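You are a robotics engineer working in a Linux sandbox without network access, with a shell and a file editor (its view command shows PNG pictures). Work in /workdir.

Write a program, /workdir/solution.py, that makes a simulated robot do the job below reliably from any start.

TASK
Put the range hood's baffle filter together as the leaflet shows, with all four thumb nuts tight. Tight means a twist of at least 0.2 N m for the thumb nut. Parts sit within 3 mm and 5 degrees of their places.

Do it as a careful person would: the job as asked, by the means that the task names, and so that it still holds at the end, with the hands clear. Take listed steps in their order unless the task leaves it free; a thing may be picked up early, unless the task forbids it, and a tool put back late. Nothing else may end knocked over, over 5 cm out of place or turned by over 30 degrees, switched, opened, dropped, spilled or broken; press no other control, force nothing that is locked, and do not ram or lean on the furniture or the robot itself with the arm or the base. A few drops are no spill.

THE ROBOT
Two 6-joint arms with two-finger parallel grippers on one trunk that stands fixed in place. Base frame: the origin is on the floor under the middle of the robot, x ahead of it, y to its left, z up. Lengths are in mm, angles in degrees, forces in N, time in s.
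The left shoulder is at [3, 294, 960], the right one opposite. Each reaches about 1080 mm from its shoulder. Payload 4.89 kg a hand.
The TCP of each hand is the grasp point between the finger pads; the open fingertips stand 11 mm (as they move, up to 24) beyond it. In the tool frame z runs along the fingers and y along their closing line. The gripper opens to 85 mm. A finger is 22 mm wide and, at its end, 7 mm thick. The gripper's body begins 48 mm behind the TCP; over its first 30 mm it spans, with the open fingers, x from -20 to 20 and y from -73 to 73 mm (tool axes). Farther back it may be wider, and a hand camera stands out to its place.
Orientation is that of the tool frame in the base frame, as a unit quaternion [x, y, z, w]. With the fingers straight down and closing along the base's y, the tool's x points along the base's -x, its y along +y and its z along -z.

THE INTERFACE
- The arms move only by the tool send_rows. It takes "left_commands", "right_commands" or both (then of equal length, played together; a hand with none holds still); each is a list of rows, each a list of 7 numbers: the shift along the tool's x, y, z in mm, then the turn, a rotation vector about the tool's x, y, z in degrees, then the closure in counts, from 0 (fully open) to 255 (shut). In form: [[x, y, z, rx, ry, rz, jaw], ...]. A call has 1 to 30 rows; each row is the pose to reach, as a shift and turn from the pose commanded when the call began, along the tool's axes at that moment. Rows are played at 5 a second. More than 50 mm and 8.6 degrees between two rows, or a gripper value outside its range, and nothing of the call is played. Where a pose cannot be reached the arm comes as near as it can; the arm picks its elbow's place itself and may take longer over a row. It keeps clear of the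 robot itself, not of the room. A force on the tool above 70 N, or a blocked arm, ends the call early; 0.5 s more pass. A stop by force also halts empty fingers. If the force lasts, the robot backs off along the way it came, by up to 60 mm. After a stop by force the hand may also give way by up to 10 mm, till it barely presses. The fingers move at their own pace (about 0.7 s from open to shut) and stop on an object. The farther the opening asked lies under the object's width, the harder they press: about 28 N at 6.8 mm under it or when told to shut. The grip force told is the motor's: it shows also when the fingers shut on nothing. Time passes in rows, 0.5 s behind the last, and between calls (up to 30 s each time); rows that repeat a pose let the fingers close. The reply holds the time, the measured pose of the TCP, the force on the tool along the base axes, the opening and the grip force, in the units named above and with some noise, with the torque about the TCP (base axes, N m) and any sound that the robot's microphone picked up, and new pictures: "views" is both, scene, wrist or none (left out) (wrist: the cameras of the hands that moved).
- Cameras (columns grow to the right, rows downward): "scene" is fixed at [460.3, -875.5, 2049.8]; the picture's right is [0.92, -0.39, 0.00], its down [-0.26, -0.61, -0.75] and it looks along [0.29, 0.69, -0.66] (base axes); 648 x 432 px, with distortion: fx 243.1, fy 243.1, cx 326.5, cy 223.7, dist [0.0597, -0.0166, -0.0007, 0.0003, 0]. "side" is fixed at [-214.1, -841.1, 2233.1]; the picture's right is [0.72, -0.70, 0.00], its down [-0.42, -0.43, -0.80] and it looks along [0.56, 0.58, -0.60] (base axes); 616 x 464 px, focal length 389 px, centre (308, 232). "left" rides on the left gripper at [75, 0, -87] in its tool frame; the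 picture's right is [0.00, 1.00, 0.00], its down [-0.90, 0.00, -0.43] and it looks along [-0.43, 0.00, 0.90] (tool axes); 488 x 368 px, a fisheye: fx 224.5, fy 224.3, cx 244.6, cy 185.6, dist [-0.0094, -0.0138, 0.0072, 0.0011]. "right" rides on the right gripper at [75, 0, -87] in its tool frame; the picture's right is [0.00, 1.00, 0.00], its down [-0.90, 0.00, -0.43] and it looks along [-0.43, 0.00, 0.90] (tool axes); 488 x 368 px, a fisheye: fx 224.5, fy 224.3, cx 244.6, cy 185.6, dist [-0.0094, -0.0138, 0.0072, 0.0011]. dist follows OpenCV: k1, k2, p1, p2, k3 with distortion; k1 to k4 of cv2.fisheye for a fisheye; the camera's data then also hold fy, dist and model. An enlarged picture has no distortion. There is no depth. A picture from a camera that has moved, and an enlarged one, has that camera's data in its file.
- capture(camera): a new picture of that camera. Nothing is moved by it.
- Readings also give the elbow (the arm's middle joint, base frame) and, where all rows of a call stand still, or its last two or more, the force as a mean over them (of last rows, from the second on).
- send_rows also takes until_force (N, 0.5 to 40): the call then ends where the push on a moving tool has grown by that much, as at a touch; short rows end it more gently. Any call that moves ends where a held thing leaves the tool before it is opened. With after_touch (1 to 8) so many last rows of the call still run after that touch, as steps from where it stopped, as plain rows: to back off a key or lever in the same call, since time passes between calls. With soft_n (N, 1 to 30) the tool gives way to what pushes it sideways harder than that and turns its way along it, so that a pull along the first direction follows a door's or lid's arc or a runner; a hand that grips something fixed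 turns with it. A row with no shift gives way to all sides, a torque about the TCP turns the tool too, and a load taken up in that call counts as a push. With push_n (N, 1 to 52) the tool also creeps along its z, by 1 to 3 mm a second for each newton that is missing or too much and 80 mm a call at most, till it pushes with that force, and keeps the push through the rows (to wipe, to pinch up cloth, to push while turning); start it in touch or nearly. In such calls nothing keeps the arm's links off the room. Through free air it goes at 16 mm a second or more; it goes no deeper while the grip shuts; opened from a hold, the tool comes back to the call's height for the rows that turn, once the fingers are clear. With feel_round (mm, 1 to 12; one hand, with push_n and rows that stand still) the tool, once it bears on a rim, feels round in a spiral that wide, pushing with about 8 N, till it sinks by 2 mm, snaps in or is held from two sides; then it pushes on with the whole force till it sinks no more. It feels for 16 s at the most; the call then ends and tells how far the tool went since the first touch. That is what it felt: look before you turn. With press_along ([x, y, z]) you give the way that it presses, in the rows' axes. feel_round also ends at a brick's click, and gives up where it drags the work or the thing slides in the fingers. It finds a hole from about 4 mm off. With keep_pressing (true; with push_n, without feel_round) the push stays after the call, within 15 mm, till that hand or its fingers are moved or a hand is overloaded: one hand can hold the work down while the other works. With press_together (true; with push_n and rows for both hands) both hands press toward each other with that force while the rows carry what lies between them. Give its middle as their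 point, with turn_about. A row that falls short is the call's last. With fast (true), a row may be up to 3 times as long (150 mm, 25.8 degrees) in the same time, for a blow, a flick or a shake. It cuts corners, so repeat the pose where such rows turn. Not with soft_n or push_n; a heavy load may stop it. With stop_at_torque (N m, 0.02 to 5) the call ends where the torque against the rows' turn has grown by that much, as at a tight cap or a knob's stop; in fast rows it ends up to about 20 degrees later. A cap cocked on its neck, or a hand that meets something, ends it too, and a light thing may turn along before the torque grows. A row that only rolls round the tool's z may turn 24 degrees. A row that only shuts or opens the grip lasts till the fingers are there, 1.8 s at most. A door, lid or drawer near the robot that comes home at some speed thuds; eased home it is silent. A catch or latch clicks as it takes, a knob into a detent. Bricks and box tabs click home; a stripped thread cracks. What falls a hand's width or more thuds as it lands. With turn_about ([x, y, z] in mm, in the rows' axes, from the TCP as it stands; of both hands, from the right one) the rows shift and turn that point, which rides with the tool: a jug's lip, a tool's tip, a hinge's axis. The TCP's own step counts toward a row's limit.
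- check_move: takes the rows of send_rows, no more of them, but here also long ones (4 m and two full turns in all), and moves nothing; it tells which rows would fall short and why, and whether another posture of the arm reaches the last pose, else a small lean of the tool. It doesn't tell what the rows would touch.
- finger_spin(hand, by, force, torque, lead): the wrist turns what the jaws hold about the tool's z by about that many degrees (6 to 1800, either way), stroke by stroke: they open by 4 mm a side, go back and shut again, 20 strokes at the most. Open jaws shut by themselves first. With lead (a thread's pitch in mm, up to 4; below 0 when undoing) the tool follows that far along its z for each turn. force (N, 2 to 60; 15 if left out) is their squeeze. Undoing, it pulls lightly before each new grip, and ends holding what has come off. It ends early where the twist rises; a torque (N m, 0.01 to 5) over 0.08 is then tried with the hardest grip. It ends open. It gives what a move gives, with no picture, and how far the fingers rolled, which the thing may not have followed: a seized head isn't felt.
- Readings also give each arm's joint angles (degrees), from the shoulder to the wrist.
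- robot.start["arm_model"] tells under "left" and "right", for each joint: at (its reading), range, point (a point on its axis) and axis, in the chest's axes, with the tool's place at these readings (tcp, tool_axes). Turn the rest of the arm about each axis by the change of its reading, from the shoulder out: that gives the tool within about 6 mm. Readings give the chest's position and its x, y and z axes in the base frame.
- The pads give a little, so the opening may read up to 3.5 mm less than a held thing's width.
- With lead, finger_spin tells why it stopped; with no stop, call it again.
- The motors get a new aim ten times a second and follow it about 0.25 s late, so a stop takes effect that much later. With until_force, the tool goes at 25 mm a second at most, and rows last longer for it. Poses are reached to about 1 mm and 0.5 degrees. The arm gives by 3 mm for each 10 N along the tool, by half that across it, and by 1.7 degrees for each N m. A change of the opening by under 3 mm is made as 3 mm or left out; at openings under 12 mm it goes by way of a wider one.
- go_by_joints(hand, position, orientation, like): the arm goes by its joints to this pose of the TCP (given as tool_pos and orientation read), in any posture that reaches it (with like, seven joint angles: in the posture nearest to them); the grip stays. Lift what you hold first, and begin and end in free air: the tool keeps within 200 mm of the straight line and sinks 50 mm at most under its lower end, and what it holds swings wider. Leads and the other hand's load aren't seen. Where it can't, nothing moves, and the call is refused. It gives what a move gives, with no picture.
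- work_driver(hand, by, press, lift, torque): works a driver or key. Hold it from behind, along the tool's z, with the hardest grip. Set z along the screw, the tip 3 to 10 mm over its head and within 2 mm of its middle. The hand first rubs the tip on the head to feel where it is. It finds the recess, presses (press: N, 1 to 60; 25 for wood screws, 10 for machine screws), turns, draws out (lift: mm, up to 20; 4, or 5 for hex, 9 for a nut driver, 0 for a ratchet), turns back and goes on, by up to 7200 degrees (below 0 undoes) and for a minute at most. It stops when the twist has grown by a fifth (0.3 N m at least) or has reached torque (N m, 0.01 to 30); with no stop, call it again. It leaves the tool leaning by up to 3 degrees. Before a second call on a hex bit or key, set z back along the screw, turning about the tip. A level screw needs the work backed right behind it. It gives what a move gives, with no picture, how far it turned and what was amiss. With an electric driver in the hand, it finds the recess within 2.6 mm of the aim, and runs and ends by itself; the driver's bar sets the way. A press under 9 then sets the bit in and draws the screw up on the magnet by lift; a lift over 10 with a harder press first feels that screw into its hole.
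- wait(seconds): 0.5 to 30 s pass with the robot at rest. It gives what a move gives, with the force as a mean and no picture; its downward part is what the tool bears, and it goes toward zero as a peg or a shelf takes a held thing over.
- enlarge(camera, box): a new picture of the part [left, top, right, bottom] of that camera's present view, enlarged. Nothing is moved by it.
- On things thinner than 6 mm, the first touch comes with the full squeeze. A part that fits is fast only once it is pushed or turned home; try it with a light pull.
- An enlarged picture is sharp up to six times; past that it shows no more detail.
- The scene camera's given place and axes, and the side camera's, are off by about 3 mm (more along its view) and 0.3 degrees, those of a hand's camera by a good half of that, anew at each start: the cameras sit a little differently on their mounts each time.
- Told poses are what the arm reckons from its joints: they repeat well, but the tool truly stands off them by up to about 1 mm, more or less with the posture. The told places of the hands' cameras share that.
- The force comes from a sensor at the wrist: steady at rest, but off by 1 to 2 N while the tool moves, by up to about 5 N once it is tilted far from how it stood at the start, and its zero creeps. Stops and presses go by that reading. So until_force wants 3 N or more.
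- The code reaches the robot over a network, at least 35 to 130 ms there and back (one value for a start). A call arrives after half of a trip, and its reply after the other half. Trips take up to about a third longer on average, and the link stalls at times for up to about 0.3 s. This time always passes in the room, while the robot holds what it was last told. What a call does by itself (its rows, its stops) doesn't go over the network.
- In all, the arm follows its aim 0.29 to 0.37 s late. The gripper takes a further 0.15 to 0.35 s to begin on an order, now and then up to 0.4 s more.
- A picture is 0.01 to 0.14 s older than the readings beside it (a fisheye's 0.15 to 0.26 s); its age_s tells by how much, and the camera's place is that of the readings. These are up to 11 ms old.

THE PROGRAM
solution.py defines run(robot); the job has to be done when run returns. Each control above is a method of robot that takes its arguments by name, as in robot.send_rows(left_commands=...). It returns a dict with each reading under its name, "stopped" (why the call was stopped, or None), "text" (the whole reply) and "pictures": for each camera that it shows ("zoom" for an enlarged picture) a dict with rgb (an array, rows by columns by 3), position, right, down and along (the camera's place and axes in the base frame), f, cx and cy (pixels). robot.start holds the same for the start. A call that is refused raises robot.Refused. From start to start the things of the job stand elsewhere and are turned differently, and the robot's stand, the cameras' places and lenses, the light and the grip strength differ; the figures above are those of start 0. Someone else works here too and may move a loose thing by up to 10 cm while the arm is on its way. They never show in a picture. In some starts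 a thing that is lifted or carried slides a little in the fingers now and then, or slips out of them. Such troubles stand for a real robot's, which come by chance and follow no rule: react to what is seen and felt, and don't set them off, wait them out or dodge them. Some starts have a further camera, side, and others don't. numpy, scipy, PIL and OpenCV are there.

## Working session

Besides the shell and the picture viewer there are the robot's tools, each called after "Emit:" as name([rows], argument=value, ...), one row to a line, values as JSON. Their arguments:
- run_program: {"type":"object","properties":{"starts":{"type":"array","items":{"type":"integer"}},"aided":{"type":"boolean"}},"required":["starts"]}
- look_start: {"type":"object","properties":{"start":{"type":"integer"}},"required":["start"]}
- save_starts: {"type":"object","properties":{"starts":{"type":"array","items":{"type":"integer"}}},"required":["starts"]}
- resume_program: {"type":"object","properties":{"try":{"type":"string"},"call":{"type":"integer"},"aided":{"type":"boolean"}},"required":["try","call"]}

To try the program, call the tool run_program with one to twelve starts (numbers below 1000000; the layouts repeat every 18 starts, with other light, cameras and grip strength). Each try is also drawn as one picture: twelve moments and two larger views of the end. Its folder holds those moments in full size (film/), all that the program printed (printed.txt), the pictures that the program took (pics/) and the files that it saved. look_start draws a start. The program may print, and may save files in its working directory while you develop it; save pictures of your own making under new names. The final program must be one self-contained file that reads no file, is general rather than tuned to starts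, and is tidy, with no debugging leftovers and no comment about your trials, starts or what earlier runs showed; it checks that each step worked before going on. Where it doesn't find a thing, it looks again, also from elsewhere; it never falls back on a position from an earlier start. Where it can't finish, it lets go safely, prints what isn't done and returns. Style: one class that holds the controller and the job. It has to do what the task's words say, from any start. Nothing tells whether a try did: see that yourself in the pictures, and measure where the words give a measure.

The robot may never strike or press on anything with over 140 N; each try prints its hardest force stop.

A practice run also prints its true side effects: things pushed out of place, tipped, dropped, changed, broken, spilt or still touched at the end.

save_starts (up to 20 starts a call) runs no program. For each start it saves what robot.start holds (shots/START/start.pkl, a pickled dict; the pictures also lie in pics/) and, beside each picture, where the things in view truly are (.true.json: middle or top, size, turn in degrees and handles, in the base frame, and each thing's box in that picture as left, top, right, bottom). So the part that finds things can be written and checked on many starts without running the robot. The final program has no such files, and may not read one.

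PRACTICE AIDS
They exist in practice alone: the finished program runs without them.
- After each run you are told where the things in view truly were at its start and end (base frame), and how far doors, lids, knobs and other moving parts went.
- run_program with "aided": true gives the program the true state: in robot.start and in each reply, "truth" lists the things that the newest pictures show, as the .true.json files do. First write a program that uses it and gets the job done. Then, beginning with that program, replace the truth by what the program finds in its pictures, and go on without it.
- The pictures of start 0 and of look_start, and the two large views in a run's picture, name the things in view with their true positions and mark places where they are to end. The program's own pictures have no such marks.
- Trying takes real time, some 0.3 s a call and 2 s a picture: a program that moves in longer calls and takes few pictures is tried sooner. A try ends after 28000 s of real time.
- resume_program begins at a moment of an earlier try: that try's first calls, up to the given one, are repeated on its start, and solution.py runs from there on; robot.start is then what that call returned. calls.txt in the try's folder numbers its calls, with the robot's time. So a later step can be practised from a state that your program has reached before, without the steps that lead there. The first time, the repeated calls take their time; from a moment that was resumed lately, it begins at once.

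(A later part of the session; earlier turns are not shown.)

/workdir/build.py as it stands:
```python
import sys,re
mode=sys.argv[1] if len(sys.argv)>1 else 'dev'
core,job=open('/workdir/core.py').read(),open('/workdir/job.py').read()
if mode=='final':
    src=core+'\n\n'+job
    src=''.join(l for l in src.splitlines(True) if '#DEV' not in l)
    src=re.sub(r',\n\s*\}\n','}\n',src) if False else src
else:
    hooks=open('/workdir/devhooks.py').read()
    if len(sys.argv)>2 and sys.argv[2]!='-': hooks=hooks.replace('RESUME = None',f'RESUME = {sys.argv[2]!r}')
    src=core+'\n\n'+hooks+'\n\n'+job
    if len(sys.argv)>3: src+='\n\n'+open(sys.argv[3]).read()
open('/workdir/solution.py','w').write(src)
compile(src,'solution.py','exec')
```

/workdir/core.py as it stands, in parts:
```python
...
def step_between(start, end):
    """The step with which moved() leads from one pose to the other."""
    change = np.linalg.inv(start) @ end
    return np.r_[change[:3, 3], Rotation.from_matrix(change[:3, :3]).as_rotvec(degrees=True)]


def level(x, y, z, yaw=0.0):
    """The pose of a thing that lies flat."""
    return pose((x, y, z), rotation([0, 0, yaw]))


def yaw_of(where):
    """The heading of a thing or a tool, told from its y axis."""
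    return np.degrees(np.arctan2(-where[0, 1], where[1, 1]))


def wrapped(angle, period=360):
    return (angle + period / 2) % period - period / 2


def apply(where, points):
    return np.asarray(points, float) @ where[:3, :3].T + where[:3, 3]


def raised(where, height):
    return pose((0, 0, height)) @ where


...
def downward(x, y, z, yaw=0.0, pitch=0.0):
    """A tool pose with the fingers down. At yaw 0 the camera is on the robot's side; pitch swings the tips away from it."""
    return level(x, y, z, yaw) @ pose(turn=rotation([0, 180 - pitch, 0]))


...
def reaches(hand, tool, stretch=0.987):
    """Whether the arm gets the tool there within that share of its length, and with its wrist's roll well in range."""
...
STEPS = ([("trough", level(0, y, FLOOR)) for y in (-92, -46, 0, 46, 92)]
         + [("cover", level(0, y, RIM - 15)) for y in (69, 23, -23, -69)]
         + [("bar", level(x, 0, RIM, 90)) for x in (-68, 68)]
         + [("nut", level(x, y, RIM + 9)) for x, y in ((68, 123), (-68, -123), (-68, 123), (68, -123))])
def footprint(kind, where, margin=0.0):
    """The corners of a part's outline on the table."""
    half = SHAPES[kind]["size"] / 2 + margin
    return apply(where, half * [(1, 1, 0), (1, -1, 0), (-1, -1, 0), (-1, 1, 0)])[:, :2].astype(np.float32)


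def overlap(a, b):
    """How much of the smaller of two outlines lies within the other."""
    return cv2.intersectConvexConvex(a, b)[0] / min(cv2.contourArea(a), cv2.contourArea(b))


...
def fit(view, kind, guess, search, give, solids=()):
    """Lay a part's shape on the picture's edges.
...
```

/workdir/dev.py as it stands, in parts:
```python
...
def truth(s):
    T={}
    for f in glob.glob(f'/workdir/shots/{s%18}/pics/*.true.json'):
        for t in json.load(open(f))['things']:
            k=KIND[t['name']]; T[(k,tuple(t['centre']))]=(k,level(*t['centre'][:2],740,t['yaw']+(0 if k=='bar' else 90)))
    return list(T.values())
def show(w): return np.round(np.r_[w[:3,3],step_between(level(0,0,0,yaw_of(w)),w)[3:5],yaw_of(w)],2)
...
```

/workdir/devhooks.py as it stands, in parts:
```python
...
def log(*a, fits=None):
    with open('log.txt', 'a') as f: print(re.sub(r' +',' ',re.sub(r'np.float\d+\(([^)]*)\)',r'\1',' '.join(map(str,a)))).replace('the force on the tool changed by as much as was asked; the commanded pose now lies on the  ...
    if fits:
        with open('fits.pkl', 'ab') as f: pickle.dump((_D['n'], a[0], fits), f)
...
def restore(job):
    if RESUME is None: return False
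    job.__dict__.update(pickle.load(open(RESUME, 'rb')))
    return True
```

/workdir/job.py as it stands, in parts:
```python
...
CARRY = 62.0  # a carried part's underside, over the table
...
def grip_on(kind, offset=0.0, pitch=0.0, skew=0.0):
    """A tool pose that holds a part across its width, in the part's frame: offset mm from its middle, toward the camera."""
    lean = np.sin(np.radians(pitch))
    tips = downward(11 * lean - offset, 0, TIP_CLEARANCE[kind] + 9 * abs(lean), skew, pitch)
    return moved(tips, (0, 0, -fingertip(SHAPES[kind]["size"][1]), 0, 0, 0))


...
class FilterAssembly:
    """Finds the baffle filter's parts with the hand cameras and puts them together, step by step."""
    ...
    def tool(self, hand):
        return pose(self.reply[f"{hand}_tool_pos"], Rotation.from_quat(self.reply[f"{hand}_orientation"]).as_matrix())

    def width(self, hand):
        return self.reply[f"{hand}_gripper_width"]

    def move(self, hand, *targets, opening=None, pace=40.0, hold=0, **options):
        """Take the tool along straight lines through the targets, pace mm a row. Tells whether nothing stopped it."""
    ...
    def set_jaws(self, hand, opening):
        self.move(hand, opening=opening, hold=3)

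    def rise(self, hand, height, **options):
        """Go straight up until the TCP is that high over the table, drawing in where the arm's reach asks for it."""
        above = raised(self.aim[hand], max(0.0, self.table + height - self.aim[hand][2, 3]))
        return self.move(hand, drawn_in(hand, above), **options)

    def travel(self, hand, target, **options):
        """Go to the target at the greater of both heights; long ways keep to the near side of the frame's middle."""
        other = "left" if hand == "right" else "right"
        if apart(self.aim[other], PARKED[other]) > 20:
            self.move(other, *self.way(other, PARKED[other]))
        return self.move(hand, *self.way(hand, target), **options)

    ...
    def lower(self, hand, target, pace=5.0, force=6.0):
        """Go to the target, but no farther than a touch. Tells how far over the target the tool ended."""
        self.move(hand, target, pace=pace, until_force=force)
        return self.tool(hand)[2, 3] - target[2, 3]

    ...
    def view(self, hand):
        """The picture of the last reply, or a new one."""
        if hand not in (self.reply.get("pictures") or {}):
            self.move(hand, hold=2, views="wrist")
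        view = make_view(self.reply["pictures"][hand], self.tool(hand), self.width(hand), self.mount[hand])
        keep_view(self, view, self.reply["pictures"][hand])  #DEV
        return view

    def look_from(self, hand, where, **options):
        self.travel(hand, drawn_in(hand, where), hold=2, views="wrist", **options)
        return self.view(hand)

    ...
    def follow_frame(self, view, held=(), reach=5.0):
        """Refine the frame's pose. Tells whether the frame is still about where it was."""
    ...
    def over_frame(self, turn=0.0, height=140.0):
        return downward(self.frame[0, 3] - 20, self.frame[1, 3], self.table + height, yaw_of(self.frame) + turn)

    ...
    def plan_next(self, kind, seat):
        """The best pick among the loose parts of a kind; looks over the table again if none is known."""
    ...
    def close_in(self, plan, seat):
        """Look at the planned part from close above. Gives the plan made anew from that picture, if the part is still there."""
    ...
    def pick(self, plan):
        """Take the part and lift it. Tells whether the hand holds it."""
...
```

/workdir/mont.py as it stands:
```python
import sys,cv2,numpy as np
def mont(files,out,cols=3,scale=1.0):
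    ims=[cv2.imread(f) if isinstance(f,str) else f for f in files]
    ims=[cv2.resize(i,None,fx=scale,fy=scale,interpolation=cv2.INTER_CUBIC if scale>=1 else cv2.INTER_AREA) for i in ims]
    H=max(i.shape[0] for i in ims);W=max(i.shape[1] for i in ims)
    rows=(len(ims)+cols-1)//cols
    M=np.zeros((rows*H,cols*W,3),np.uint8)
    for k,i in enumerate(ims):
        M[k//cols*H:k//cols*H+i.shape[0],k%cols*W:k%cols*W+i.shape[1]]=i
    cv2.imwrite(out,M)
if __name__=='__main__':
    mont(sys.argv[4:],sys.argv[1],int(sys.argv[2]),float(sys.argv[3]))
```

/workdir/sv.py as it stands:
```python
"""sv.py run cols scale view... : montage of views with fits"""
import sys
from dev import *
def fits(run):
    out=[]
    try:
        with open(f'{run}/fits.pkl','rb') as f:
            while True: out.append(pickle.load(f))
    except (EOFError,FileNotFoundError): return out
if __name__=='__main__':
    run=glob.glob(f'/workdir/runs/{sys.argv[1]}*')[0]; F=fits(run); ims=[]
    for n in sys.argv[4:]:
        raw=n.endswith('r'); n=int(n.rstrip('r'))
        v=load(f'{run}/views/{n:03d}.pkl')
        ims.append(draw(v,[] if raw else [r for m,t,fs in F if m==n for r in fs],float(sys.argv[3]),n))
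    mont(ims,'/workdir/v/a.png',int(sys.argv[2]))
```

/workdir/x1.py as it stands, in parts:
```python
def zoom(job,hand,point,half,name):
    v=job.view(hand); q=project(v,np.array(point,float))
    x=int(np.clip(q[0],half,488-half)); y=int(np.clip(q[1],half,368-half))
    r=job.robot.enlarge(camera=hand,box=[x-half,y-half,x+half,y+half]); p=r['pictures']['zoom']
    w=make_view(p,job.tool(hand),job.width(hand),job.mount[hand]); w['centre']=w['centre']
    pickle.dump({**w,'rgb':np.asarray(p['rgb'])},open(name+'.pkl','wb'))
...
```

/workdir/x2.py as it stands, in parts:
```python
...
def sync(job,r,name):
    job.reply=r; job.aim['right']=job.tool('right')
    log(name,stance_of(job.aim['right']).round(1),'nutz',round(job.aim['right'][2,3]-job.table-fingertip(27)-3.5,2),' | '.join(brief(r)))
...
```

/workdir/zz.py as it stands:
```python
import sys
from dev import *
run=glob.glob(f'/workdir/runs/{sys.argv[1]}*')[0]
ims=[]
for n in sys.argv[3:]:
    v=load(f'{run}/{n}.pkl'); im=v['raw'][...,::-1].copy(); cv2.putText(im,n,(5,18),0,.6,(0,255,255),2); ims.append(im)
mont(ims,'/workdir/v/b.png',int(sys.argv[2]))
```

View /workdir/v/b.png

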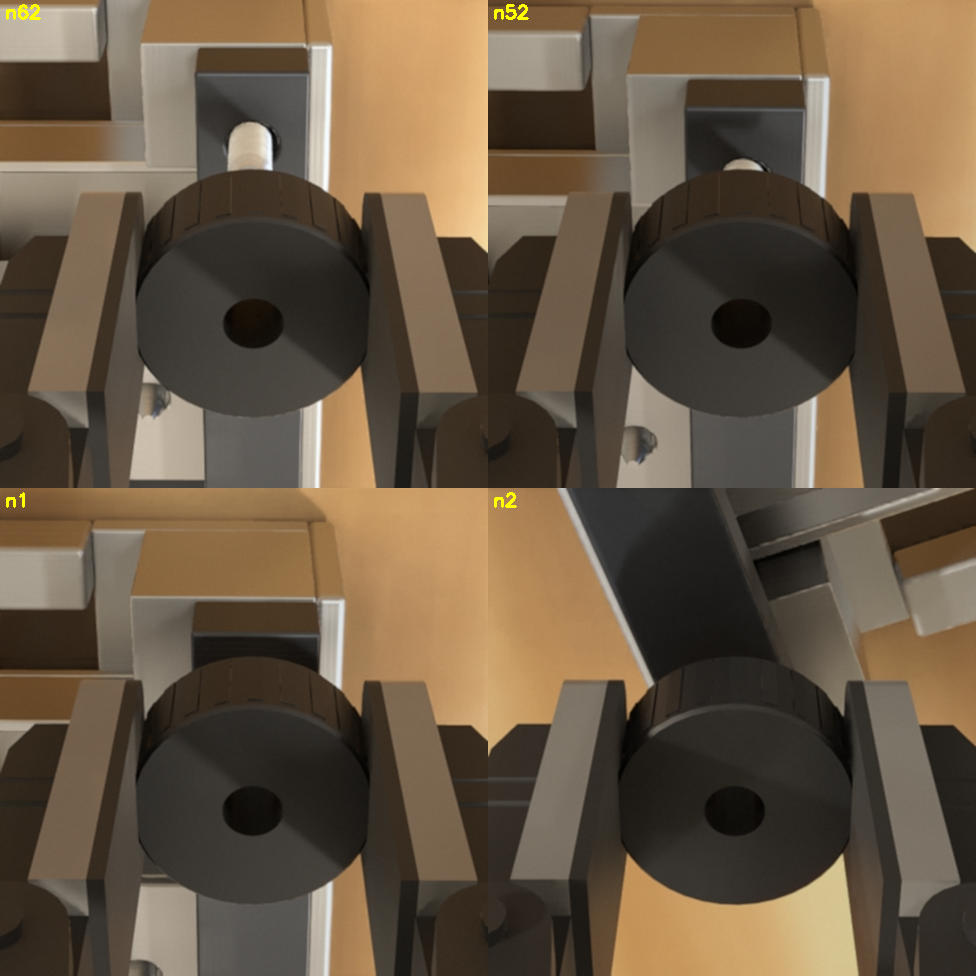

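```bash
cd /workdir && tail -2 runs/012_start11/calls.txt; cat > x3.py <<'E'
exec(open('/workdir/x2.py').read().split('def run')[0])
def run(robot):
    job=FilterAssembly(robot); restore(job); sync(job,robot.start,'START')
    for i,kw in enumerate([dict(by=1800,lead=1.0,torque=0.3),dict(by=1800,lead=1.0,torque=0.3),dict(by=720,lead=1.0,torque=0.3),dict(by=90,lead=1.0,torque=0.4)]):
        sync(job,robot.finger_spin(hand='right',**kw),f'SPIN {kw}'); job.opening['right']=job.width('right')
        v=job.view('right'); job.follow_frame(v); zoom(job,'right',apply(job.tool('right'),(0,0,28)),45,f'n{i}')
    job.set_jaws('right',15); c=round(3*(85-job.opening['right']))
    sync(job,robot.send_rows(right_commands=[[0,0,0,0,0,.5*k,c] for k in range(1,21)],stop_at_torque=0.3),'TURN')
    sync(job,robot.wait(seconds=0.5),'WAIT')
    job.set_jaws('right',40); job.rise('right',125); job.follow_frame(job.view('right'))
E
python3 build.py dev /workdir/runs/010_start11/state11.pkl x3.py
```

```text
209 497.6 s enlarge
210 499.8 s send_rows
```

Emit:
resume_program(try="012_start11", call=210, aided=true)

```text
start 11: the program crashed; ended at 499 s after 0 calls; force stops 0; side effects: bf nut0 is still touched; picture: runs/013_start11/film.png
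truly, at the start (base frame, mm): filter frame middle [804.0, -193.0, 763.0], turned -85.0 degrees; grease trough middle [696.0, -4.0, 747.0], turned -88.0 degrees; grease trough middle [740.0, 89.0, 747.0], turned -96.0 degrees; grease trough middle [742.0, 182.0, 747.0], turned -104.0 degrees; grease trough middle [893.0, -7.0, 747.0], turned -93.0 degrees; grease trough middle [979.0, 127.0, 747.0], turned 106.0 degrees; baffle cover middle [710.0, -375.0, 747.0], turned -91.0 degrees; baffle cover middle [758.0, -487.0, 747.0], turned -84.0 degrees; baffle cover middle [898.0, -382.0, 747.0], turned -97.0 degrees; baffle cover middle [950.0, -507.0, 747.0], turned 85.0 degrees; clamp bar middle [654.0, -194.0, 744.0], turned -92.0 degrees; clamp bar middle [601.0, -232.0, 744.0], turned -93.0 degrees; thumb nut middle [634.0, -435.0, 748.0], turned -112.0 degrees; thumb nut middle [852.0, -587.0, 748.0], turned -25.0 degrees; thumb nut middle [729.0, -564.0, 748.0], turned 75.0 degrees; thumb nut middle [1069.0, -565.0, 748.0], turned 76.0 degrees
truly, at the end (base frame, mm): filter frame middle [804.0, -193.0, 763.0], turned -85.0 degrees; grease trough middle [811.0, -285.0, 752.0], turned -85.0 degrees; grease trough middle [809.0, -239.0, 752.0], turned -85.0 degrees; grease trough middle [804.0, -194.0, 752.0], turned -85.0 degrees; grease trough middle [796.0, -101.0, 752.0], turned 95.0 degrees; baffle cover middle [797.0, -124.0, 759.0], turned -85.0 degrees; baffle cover middle [806.0, -215.0, 760.0], turned -85.0 degrees; baffle cover middle [802.0, -169.0, 760.0], turned -85.0 degrees; baffle cover middle [810.0, -262.0, 759.0], turned 95.0 degrees; clamp bar middle [736.0, -199.0, 771.0], turned -85.0 degrees; clamp bar middle [871.0, -186.0, 771.0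], turned -85.0 degrees; thumb nut middle [747.0, -321.0, 789.0], turned 144.0 degrees; thumb nut middle [852.0, -587.0, 748.0], turned -25.0 degrees; thumb nut middle [729.0, -564.0, 748.0], turned 75.0 degrees; thumb nut middle [1069.0, -565.0, 748.0], turned 76.0 degrees; bell cover middle [780.0, -655.0, 761.0], turned -90.0 degrees
Traceback (most recent call last):
  File "solution.py", line 975, in <module>
    exec(open('/workdir/x2.py').read().split('def run')[0])
    ~~~~^^^^^^^^^^^^^^^^^^^^^^^^^^^^^^^^^^^^^^^^^^^^^^^^^^^
  File "<string>", line 1
    exec(open('/workdir/x1.py').read().split('
                                             ^
SyntaxError: unterminated string literal (detected at line 1)
```

```bash
cd /workdir && python3 - <<'E'
a=open('x1.py').read().split('def run')[0]
b=open('x2.py').read().split('\n',1)[1].split('def run')[0]
open('xlib.py','w').write(a+b)
s=open('x3.py').read().split('\n',1)[1]
open('x3.py','w').write("exec(open('/workdir/xlib.py').read())\n"+s)
E
python3 build.py dev /workdir/runs/010_start11/state11.pkl x3.py
```

```text
(no output)
```

Emit:
resume_program(try="012_start11", call=210, aided=true)

```text
start 11: the program ran to its end; ended at 676 s after 18 calls; force stops 0; side effects: none; picture: runs/014_start11/film.png
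truly, at the start (base frame, mm): filter frame middle [804.0, -193.0, 763.0], turned -85.0 degrees; grease trough middle [696.0, -4.0, 747.0], turned -88.0 degrees; grease trough middle [740.0, 89.0, 747.0], turned -96.0 degrees; grease trough middle [742.0, 182.0, 747.0], turned -104.0 degrees; grease trough middle [893.0, -7.0, 747.0], turned -93.0 degrees; grease trough middle [979.0, 127.0, 747.0], turned 106.0 degrees; baffle cover middle [710.0, -375.0, 747.0], turned -91.0 degrees; baffle cover middle [758.0, -487.0, 747.0], turned -84.0 degrees; baffle cover middle [898.0, -382.0, 747.0], turned -97.0 degrees; baffle cover middle [950.0, -507.0, 747.0], turned 85.0 degrees; clamp bar middle [654.0, -194.0, 744.0], turned -92.0 degrees; clamp bar middle [601.0, -232.0, 744.0], turned -93.0 degrees; thumb nut middle [634.0, -435.0, 748.0], turned -112.0 degrees; thumb nut middle [852.0, -587.0, 748.0], turned -25.0 degrees; thumb nut middle [729.0, -564.0, 748.0], turned 75.0 degrees; thumb nut middle [1069.0, -565.0, 748.0], turned 76.0 degrees
truly, at the end (base frame, mm): filter frame middle [804.0, -193.0, 763.0], turned -85.0 degrees; grease trough middle [811.0, -285.0, 752.0], turned -85.0 degrees; grease trough middle [808.0, -239.0, 752.0], turned -85.0 degrees; grease trough middle [800.0, -147.0, 752.0], turned -85.0 degrees; grease trough middle [804.0, -194.0, 752.0], turned -85.0 degrees; grease trough middle [796.0, -101.0, 752.0], turned 95.0 degrees; baffle cover middle [797.0, -124.0, 759.0], turned -85.0 degrees; baffle cover middle [805.0, -215.0, 759.0], turned -85.0 degrees; baffle cover middle [802.0, -169.0, 759.0], turned -85.0 degrees; baffle cover middle [810.0, -262.0, 759.0], turned 95.0 degrees; clamp bar middle [736.0, -199.0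, 771.0], turned -85.0 degrees; clamp bar middle [871.0, -186.0, 771.0], turned -85.0 degrees; thumb nut middle [747.0, -321.0, 783.0], turned -51.0 degrees; thumb nut middle [852.0, -587.0, 748.0], turned -25.0 degrees; thumb nut middle [729.0, -564.0, 748.0], turned 75.0 degrees; thumb nut middle [1069.0, -565.0, 748.0], turned 76.0 degrees
```

```bash
cd /workdir && cut -c1-800 runs/014_start11/log.txt | tail -32; python3 zz.py 014 2 n0 n1 n2 n3
```

```text
START [ 746.9 -320.9 808.1 -105.2 -0.2] nutz 41.56 clock: 499.2 | right_tool_pos: [746.9, -320.9, 808.1] | right_contact_force: [-0.5, 0.4, -0.1] | right_torque: [-0.01, -0.02, 0.01] | right_gripper_width: 26.5 | right_gripper_force: 22.6 | right_joint angles: [-3.0, 39.4, 0.0, 88.1, 127.5, 89.8, 102.2] | right joints allow a turn about the tool's z of: [70.0, -270.0] | stopped in row 8 (right hand): TOUCH
SPIN {'by': 1800, 'lead': 1.0, 'torque': 0.3} [ 747.2 -321.2 807.1 -154.9 0.7] nutz 40.56 clock: 561.9 | right_tool_pos: [747.2, -321.2, 807.1] | right_contact_force: [-0.6, 0.1, -0.1] | right_mean force: [-0.72, 0.24, -0.21] | right_torque: [-0.01, -0.08, 0.01] | right_gripper_width: 40.3 | right_gripper_force: 0.0 | right_joint angles: [-2.9, 39.7, 0.0, 87.4, 126.5, 90.3, 152.0] | fingers rolled: 950.0 | strokes: 6
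 move right [ 747.2 -321.2 807.1 -154.9 0.7] miss [-0. 0. -0.1 0.04 -0. -0. ] F [-0.5, -0.1, -0.3] T [0.01, -0.06, 0.0] w 40.3 0.1 None 563.0 
 view 1
 frame 0.63 [ 0.32 -0.07 -0.12 0.04 -0.01 -0.07]
 view 2
SPIN {'by': 1800, 'lead': 1.0, 'torque': 0.3} [ 747.5 -321.5 805.2 -155. 0.4] nutz 38.66 clock: 626.6 | right_tool_pos: [747.5, -321.5, 805.2] | right_contact_force: [-0.4, 0.2, -0.3] | right_mean force: [-0.86, 0.51, -0.08] | right_torque: [-0.04, -0.05, 0.01] | right_gripper_width: 40.3 | right_gripper_force: 0.0 | right_joint angles: [-3.0, 39.9, 0.0, 87.6, 126.9, 89.8, 152.0] | fingers rolled: 900.0 | strokes: 6
 move right [ 747.5 -321.5 805.2 -155. 0.4] miss [ 0. -0. -0. 0.2 -0.52 -0. ] F [-0.5, 0.3, -0.2] T [-0.04, -0.08, 0.01] w 40.3 0.1 None 627.7 
 view 3
 frame 0.64 [ 0.14 0.18 -0.09 0.02 -0. -0.09]
 view 4
SPIN {'by': 720, 'lead': 1.0, 'torque': 0.3} [ 746.7 -321.1 804.9 -63. 0.1] nutz 38.36 clock: 653.2 | right_tool_pos: [746.7, -321.1, 804.9] | right_contact_force: [-0.5, 0.3, -0.1] | right_mean force: [-0.54, 0.33, 0.04] | right_torque: [-0.06, -0.07, 0.01] | right_gripper_width: 39.3 | right_gripper_force: 0.2 | right_joint angles: [-2.8, 39.8, 0.0, 87.7, 127.1, 90.4, 60.2] | fingers rolled: 129.0 | strokes: 3 | stopped: the twist at the wrist rose to the torque asked for
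 move right [ 746.7 -321.1 804.9 -63. 0.1] miss [ 0.05 -0.09 -0. 0.22 0.24 -0. ] F [-0.5, 0.6, 0.2] T [-0.09, -0.07, 0.01] w 39.3 0.1 None 654.3 
 view 5
 frame 0.49 [ 2.25 -0.24 -0.04 0.01 -0. -0.02]
 view 6
SPIN {'by': 90, 'lead': 1.0, 'torque': 0.4} [ 746.5 -321.2 804.9 -69.3 0.1] nutz 38.36 clock: 667.7 | right_tool_pos: [746.5, -321.2, 804.9] | right_contact_force: [-0.5, 0.1, 0.4] | right_mean force: [-0.52, 0.18, 0.3] | right_torque: [-0.01, -0.08, 0.01] | right_gripper_width: 39.5 | right_gripper_force: 0.1 | right_joint angles: [-3.0, 39.7, 0.0, 88.1, 127.7, 90.0, 66.3] | fingers rolled: 0.0 | strokes: 2 | stopped: the twist at the wrist rose to the torque asked for
 move right [ 746.5 -321.2 804.9 -69.3 0.1] miss [ 0. 0. -0. 0.09 -0. -0. ] F [-0.6, 0.3, 0.3] T [-0.04, -0.08, 0.01] w 39.5 0.0 None 668.8 
 view 7
 frame 0.48 [-1.43 -0.08 -0.23 0.04 0.02 -0.48]
 view 8
 move right [ 746.5 -321.2 804.9 -69.3 0.1] miss [-0. 0. -0.1 0.09 -0. -0. ] F [1.4, 0.2, 0.3] T [-0.09, -0.17, 0.05] w 26.5 28.7 None 670.6 
TURN [ 746.5 -321.2 805. -69.6 0.1] nutz 38.46 clock: 671.9 | right_tool_pos: [746.5, -321.2, 805.0] | right_contact_force: [-1.9, 0.5, 1.0] | right_torque: [-0.03, -0.23, -0.08] | right_gripper_width: 26.5 | right_gripper_force: 28.4 | right_joint angles: [-3.0, 39.6, 0.0, 88.2, 127.7, 90.0, 66.7] | right joints allow a turn about the tool's z of: [100.0, -240.0] | stopped in row 4 (right hand): the torque grew by the amount asked; the commanded pose is now the measured one
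WAIT [ 746.5 -321.2 805. -69.5 -0. ] nutz 38.46 clock: 672.9 | right_tool_pos: [746.5, -321.2, 805.0] | right_contact_force: [0.0, 0.2, 0.0] | right_mean force: [-0.61, 0.36, 0.63] | right_torque: [-0.03, 0.1, -0.03] | right_gripper_width: 26.5 | right_gripper_force: 28.6 | right_joint angles: [-3.0, 39.6, 0.0, 88.2, 127.8, 90.0, 66.5]
 move right [ 746.5 -321.2 805. -69.5 -0. ] miss [-0. 0. 0. 0.16 0. 0. ] F [-0.5, 0.4, 0.0] T [-0.05, -0.06, 0.01] w 40.3 0.0 None 674.2 
 move right [ 746.5 -321.2 864.4 -69.5 -0. ] miss [-0.28 -0.11 0.6 -0. -0.03 0. ] F [-0.7, 0.5, 0.0] T [-0.08, -0.08, 0.0] w 40.3 0.1 None 675.3 
 move right [ 746.5 -321.3 864.3 -69.5 -0. ] miss [-0.13 -0.05 0.18 0.16 0.01 0. ] F [-0.6, 0.3, 0.2] T [-0.05, -0.08, 0.01] w 40.3 0.0 None 676.4 
 view 9
 frame 0.51 [-2.08 0.25 -0.12 0.02 -0.04 0.54]
```

```bash
cd /workdir && cat > g1.py <<'E'
from dev import *
exec(open('job.py').read().split('class FilterAssembly')[0])
def gap(a,b):
    pts=lambda P:np.vstack([P[i]+(P[(i+1)%4]-P[i])*t for i in range(4) for t in np.linspace(0,1,20)])
    return min(-cv2.pointPolygonTest(b,tuple(map(float,p)),True) for p in pts(a))
for s in range(18):
    T=truth(s); F=[w for k,w in T if k=='frame'][0]; F=level(*F[:3,3],wrapped(yaw_of(F),180))
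    parts=[(k,w) for k,w in T if k!='frame']
    def ok(F,st): return all(reaches('right',raised(F@seat,CARRY-seat[2,3])@grip_on('nut'),st) for k,seat in STEPS[11:])
    out=[]
    for dx in np.arange(-60,1,4):
      for dy in np.arange(-40,21,5):
        for a in np.arange(-6,28,2):
            if np.hypot(dx,dy)>45: continue
            G=level(F[0,3]+dx,F[1,3]+dy,740,yaw_of(F)+a)
            if ok(G,0.98): out.append((np.hypot(dx,dy)+abs(a)*1.5,dx,dy,a,G))
    out.sort(key=lambda o:o[0])
    free=[o for o in out if not any(overlap(footprint('frame',o[4],6),footprint(k,w))>0 for k,w in parts)]
    g=sorted((round(gap(footprint('frame',F),footprint(k,w))),k) for k,w in parts)[:3]
    print(s,show(F)[[0,1,5]],g,'best',np.round(out[0][:4]) if out else None,'free',np.round(free[0][:4]) if free else None)
E
python3 g1.py
```

```text
0 [ 856. -181.    5.] [(25, 'cover'), (26, 'trough'), (29, 'trough')] best [24. -8. -5. 10.] free [24. -8. -5. 10.]
1 [ 812. -198.   -1.] [(29, 'bar'), (33, 'cover'), (34, 'cover')] best [0. 0. 0. 0.] free [0. 0. 0. 0.]
2 [ 886. -241.   -5.] [(22, 'trough'), (24, 'cover'), (37, 'cover')] best [ 46. -20. -10.  16.] free [ 47. -24. -10.  14.]
3 [ 822. -151.    1.] [(21, 'bar'), (22, 'cover'), (24, 'cover')] best [ 15. -12.   0.   2.] free [ 16. -12. -10.   0.]
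4 [ 863. -177.   -0.] [(17, 'trough'), (25, 'bar'), (50, 'cover')] best [ 40. -12. -10.  16.] free None
5 [ 847. -175.    1.] [(24, 'trough'), (42, 'bar'), (49, 'cover')] best [24.  0.  0. 16.] free [24.  0.  0. 16.]
6 [ 874. -135.    1.] [(30, 'trough'), (31, 'trough'), (37, 'cover')] best [ 64. -36. -10.  18.] free None
7 [ 849. -189.    5.] [(35, 'cover'), (36, 'cover'), (37, 'trough')] best [15.  0.  0. 10.] free [15.  0.  0. 10.]
8 [ 817. -149.   -1.] [(20, 'cover'), (22, 'bar'), (25, 'trough')] best [ 13. -12.  -5.   0.] free [ 13. -12.  -5.   0.]
9 [ 823. -190.    7.] [(19, 'bar'), (24, 'trough'), (25, 'cover')] best [0. 0. 0. 0.] free [0. 0. 0. 0.]
10 [ 817. -190.    1.] [(25, 'bar'), (30, 'trough'), (31, 'cover')] best [0. 0. 0. 0.] free [0. 0. 0. 0.]
11 [ 804. -193.    5.] [(24, 'cover'), (29, 'cover'), (29, 'trough')] best [0. 0. 0. 0.] free [0. 0. 0. 0.]
12 [ 823. -187.   -1.] [(27, 'nut'), (29, 'trough'), (30, 'bar')] best [3. 0. 0. 2.] free [3. 0. 0. 2.]
13 [ 858. -179.   -4.] [(18, 'trough'), (30, 'cover'), (40, 'trough')] best [39. -8. -5. 20.] free [39. -8. -5. 20.]
14 [ 840. -190.   10.] [(24, 'trough'), (27, 'cover'), (33, 'bar')] best [0. 0. 0. 0.] free [0. 0. 0. 0.]
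15 [ 820. -180.   -2.] [(18, 'trough'), (20, 'trough'), (33, 'bar')] best [6. 0. 0. 4.] free [6. 0. 0. 4.]
16 [ 820. -194.   -9.] [(20, 'trough'), (25, 'cover'), (31, 'bar')] best [ 9. -4. -5.  2.] free [ 9. -4. -5.  2.]
17 [ 825. -193.    2.] [(29, 'trough'), (48, 'cover'), (55, 'bar')] best [0. 0. 0. 0.] free [0. 0. 0. 0.]
```

Emit:
look_start(start=6)

```text
clock: 0.0
left_tool_pos: [556.4, 64.8, 1068.1]
left_orientation: [0.0, 1.0, 0.0, 0.0]
left_contact_force: [0.0, 0.0, 0.0]
left_torque: [0.0, 0.0, 0.0]
left_gripper_width: 85.2
left_gripper_force: 0.0
left_joint angles: [22.9, 14.8, 0.0, 84.1, 98.9, 90.0, 22.9]
left_elbow: [156.9, 371.1, 1371.0]
right_tool_pos: [603.1, -447.4, 1006.2]
right_orientation: [0.0, 1.0, 0.0, 0.0]
right_contact_force: [0.0, 0.0, 0.0]
right_torque: [0.0, 0.0, 0.0]
right_gripper_width: 85.2
right_gripper_force: 0.0
right_joint angles: [-17.2, 7.8, 0.0, 101.9, 109.8, 90.0, -17.1]
right_elbow: [118.0, -430.1, 1381.0]
chest position: [0.0, 0.0, 960.1]
chest axes: [[1.0, 0.0, 0.0], [0.0, 1.0, 0.0], [0.0, 0.0, 1.0]]
pictures: runs/015_start6/pics/000_scene.png, runs/015_start6/pics/000_right.png, runs/015_start6/pics/000_left.png, runs/015_start6/pics/000_side.png
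```

View /workdir/runs/015_start6/pics/000_side.png

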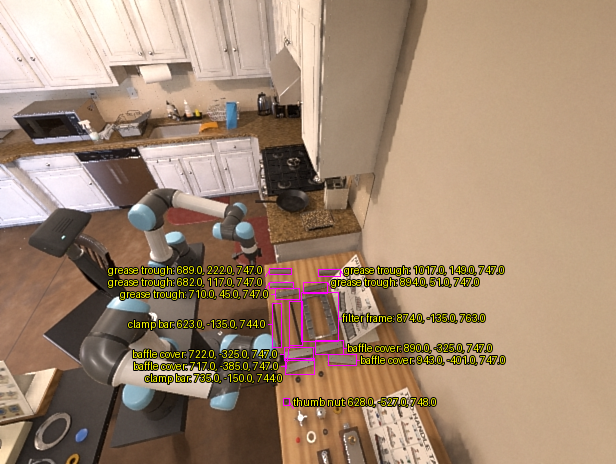

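```bash
cd /workdir && cat > g2.py <<'E'
from dev import *
ims=[]
for s in range(18):
    im=np.full((420,330,3),255,np.uint8)
    for k,w in truth(s):
        P=footprint(k,w); q=np.c_[(P[:,0]-520)*.5,(260-P[:,1])*.44]
        if k=='nut': cv2.circle(im,tuple(q.mean(0).astype(int).tolist()),6,(0,0,0),-1)
        else: cv2.polylines(im,[q.astype(np.int32)],True,dict(frame=(0,0,0),trough=(255,0,0),cover=(0,150,0),bar=(0,0,255))[k],1)
    cv2.putText(im,str(s),(5,18),0,.6,(0,0,0),2); cv2.rectangle(im,(0,0),(329,419),(200,200,200)); ims.append(im)
mont(ims,'v/b.png',6)
E
python3 g2.py
```

```text
(no output)
```

View /workdir/v/b.png

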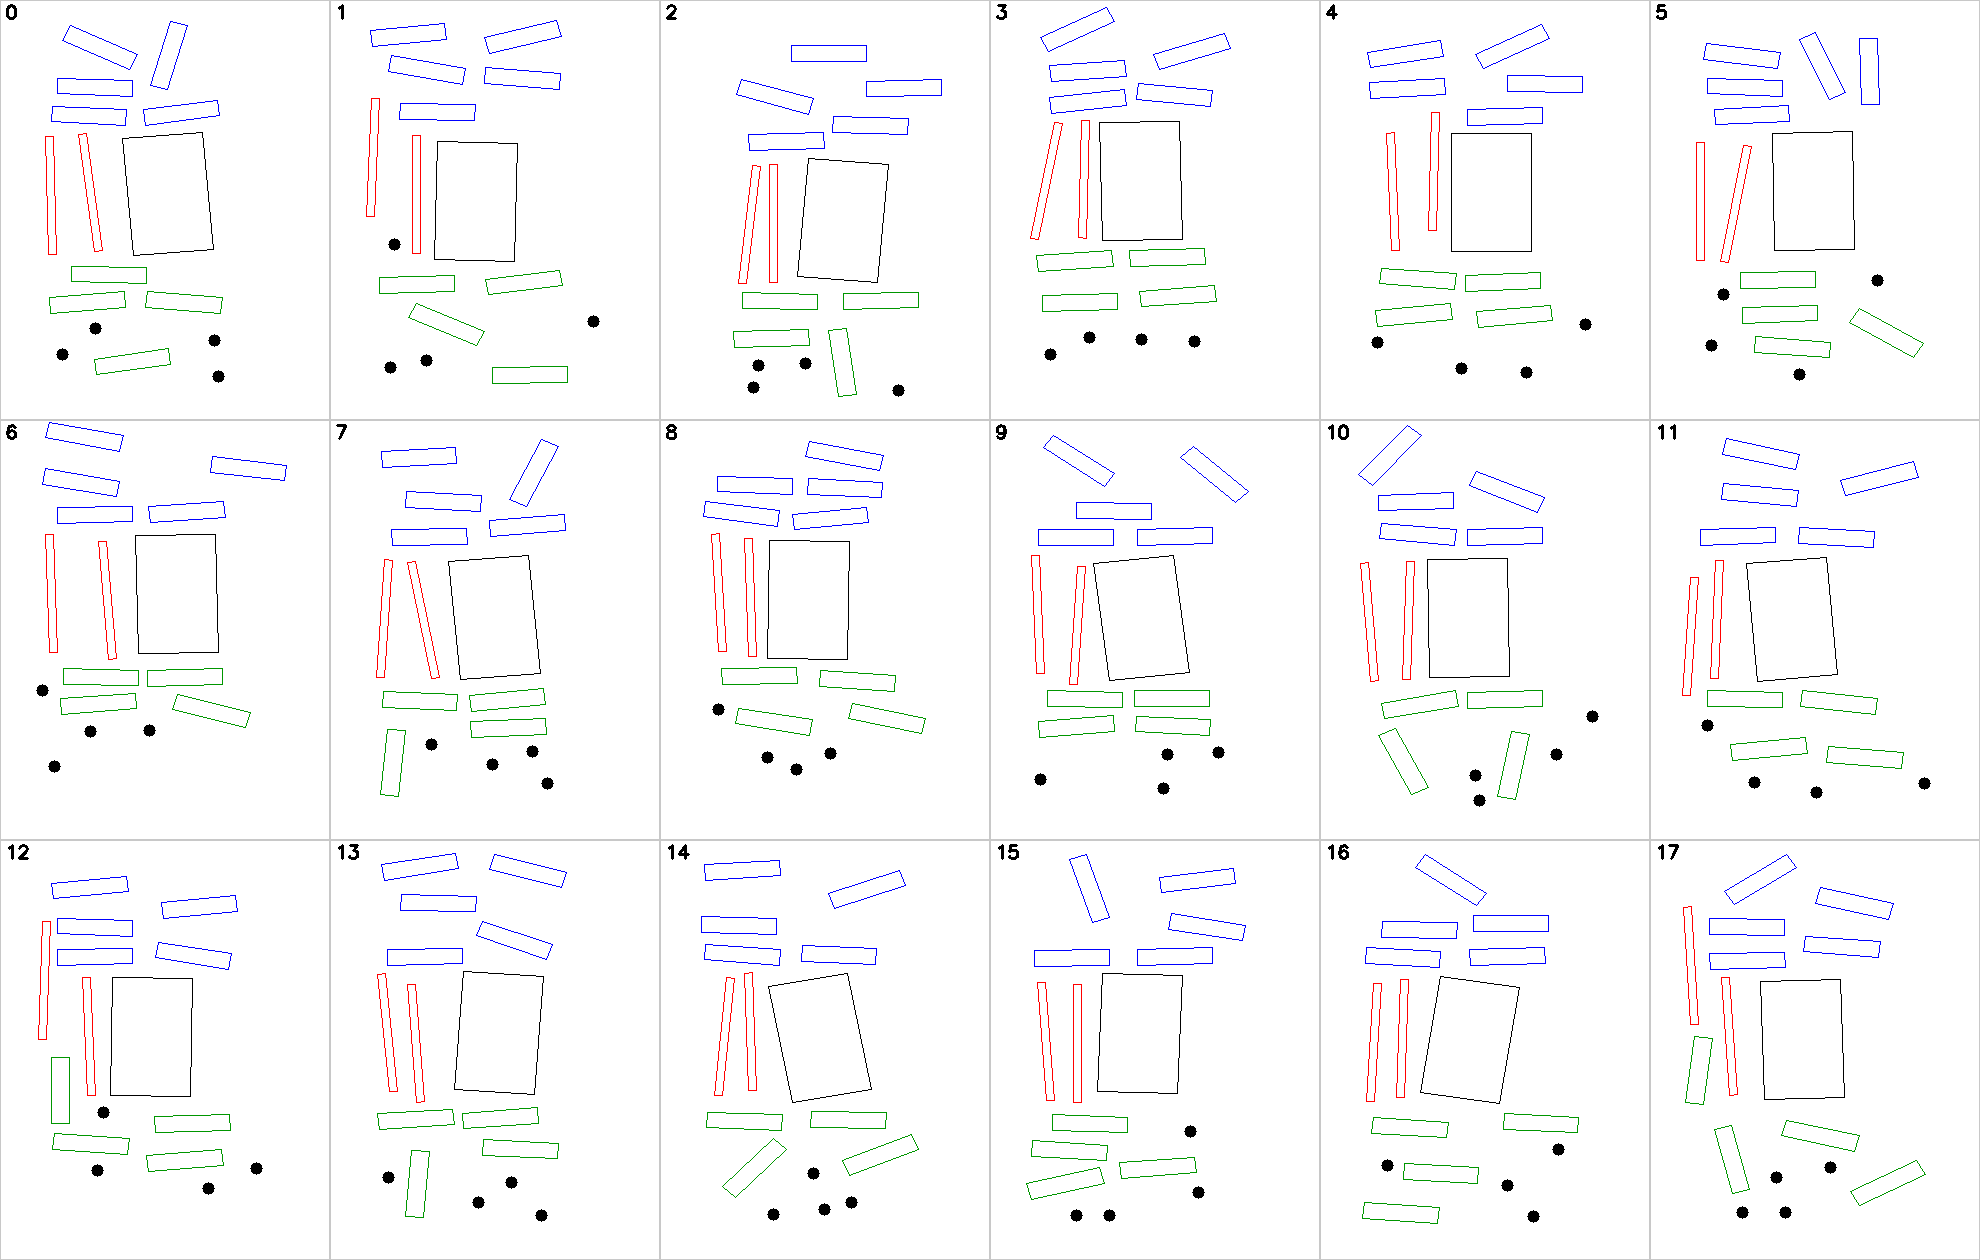

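```bash
cd /workdir && python3 sv.py 010_start4 2 1.6 1r 3r 5r 7r; python3 - <<'E'
import cv2
a=cv2.imread('/workdir/shots/6/pics/000_side.png'); b=cv2.imread('/workdir/shots/6/pics/000_scene.png')
from mont import mont
mont([cv2.resize(a[230:464,240:474],None,fx=3,fy=3,interpolation=cv2.INTER_CUBIC),cv2.resize(b[150:384,230:464],None,fx=3,fy=3,interpolation=cv2.INTER_CUBIC)],'/workdir/v/b.png',2)
E
```

```text
(no output)
```

View /workdir/v/a.png

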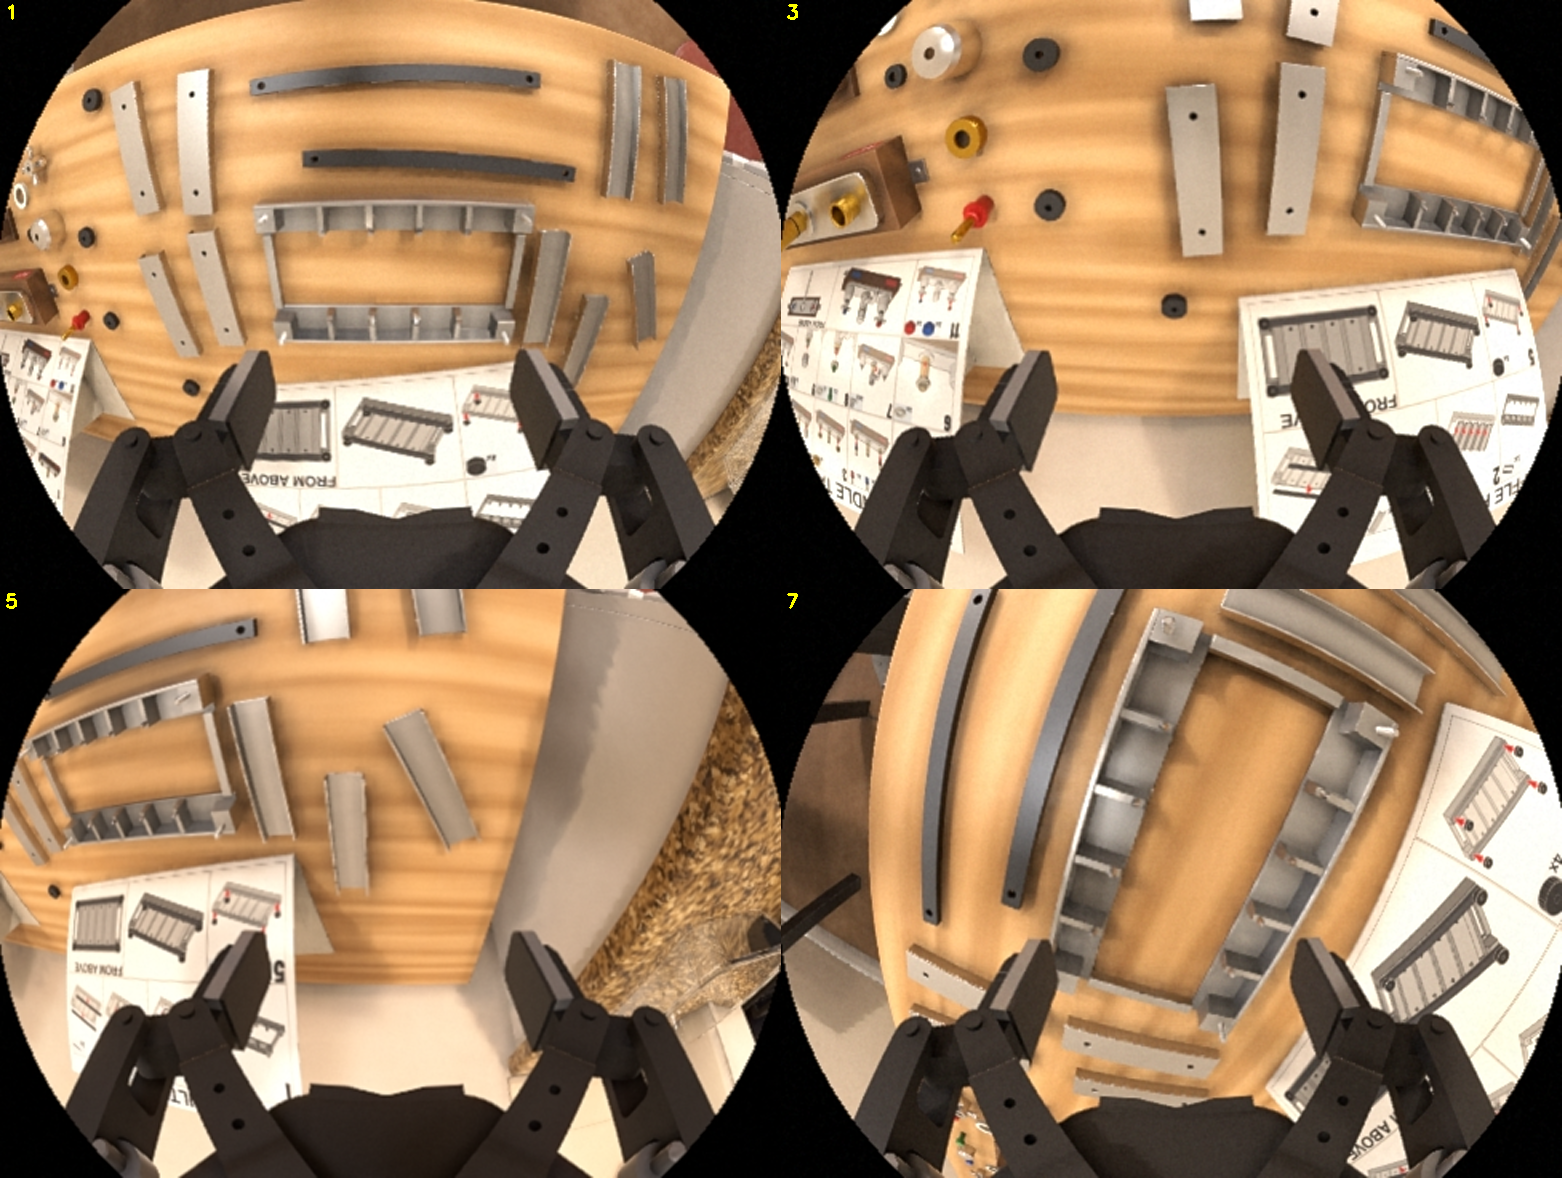

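View /workdir/v/b.png

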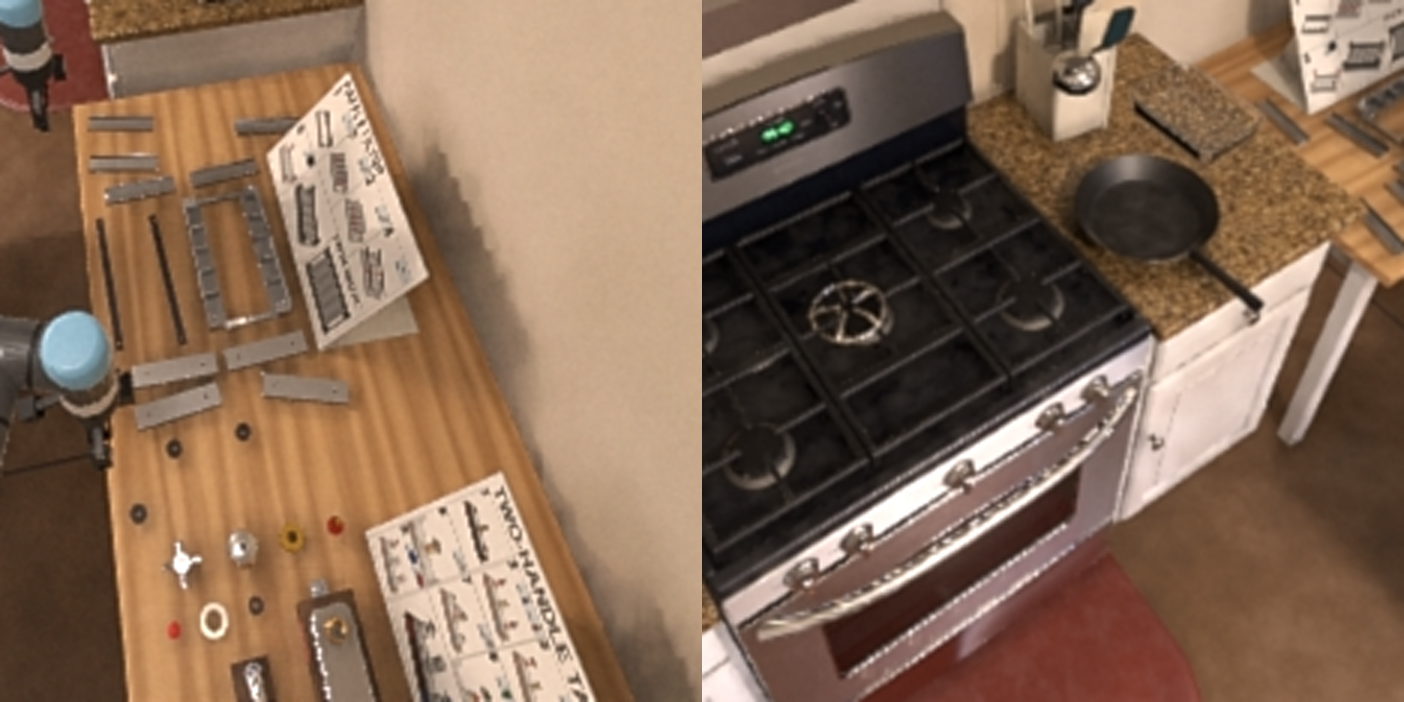

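```bash
cd /workdir && cat > x4.py <<'E'
exec(open('/workdir/xlib.py').read())
def run(robot):
    job=FilterAssembly(robot); restore(job)
    F0=job.frame.copy()
    job.follow_frame(job.look_from('right',job.over_frame(),opening=85))
    g=STEPS[9][1]@grip_on('bar',-46); t=job.frame@g
    job.travel('right',raised(t,40),opening=22); log('short',job.lower('right',t,pace=3)); job.set_jaws('right',8)
    G=level(job.frame[0,3]-58,job.frame[1,3]-18,job.table,yaw_of(job.frame)+12)
    for f in (.25,.5,.75,1):
        W=level(*(job.frame[:3,3]*(1-f)+G[:3,3]*f),yaw_of(job.frame)+12*f)
        job.move('right',W@g,pace=3)
    job.set_jaws('right',22); job.move('right',raised(job.aim['right'],40),pace=10)
    job.frame=G; job.follow_frame(job.look_from('right',job.over_frame(),opening=85),reach=12)
    kind,seat=STEPS[11]
    plan=job.close_in(job.plan_next(kind,seat),seat); job.pick(plan)
    seat=seat@level(0,0,0,80)
    for h in (62,52):
        v=job.look_from('right',raised(job.frame@seat,h-seat[2,3])@plan['grip'],pace=30)
        G=v['tool']@np.linalg.inv(plan['grip']); r=fit(v,'nut',G,(3,0,0,0,0,0),(5,.3,.2,.1,.1,1)); log('held',r['quality'],step_between(G,r['pose']).round(2),fits=[r])
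        plan['grip']=np.linalg.inv(r['pose'])@v['tool']
        job.follow_frame(v,[('nut',r['pose'])])
        zoom(job,'right',apply(job.tool('right'),(0,0,28)),45,f'n{h}')
    for off in [(0.8,0),(1.3,0),(-1.3,0),(0,1.3),(1.8,0),(2,2)]:
        home=job.frame@seat@level(*off,0)@plan['grip']
        job.move('right',raised(job.aim['right'],8)); job.move('right',raised(home,14),hold=1)
        log('OFF',off,'short',job.lower('right',raised(home,0),pace=1,force=4))
    c=round(3*(85-job.opening['right']))
    sync(job,robot.send_rows(right_commands=[[0,0,0,0,0,0,c]]*6,push_n=8,feel_round=5),'FEEL')
    here=job.tool('right')@np.linalg.inv(plan['grip'])
    job.move('right',*[here@level(0,0,0,-a)@plan['grip'] for a in range(30,181,30)],push_n=5); sync(job,job.reply,'TURN')
    job.move('right',raised(job.aim['right'],6),pace=.6,until_force=4); sync(job,job.reply,'PULL')
    job.set_jaws('right',40); job.move('right',downward(*here[:2,3],job.aim['right'][2,3],80))
    sync(job,job.reply,'BACK')
    sync(job,robot.finger_spin(hand='right',by=400,lead=1.0,torque=.3),'SPIN')
    sync(job,robot.finger_spin(hand='right',by=200,lead=1.0,torque=.3),'SPIN')
E
python3 build.py dev /workdir/runs/010_start4/state11.pkl x4.py
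```

```text
(no output)
```

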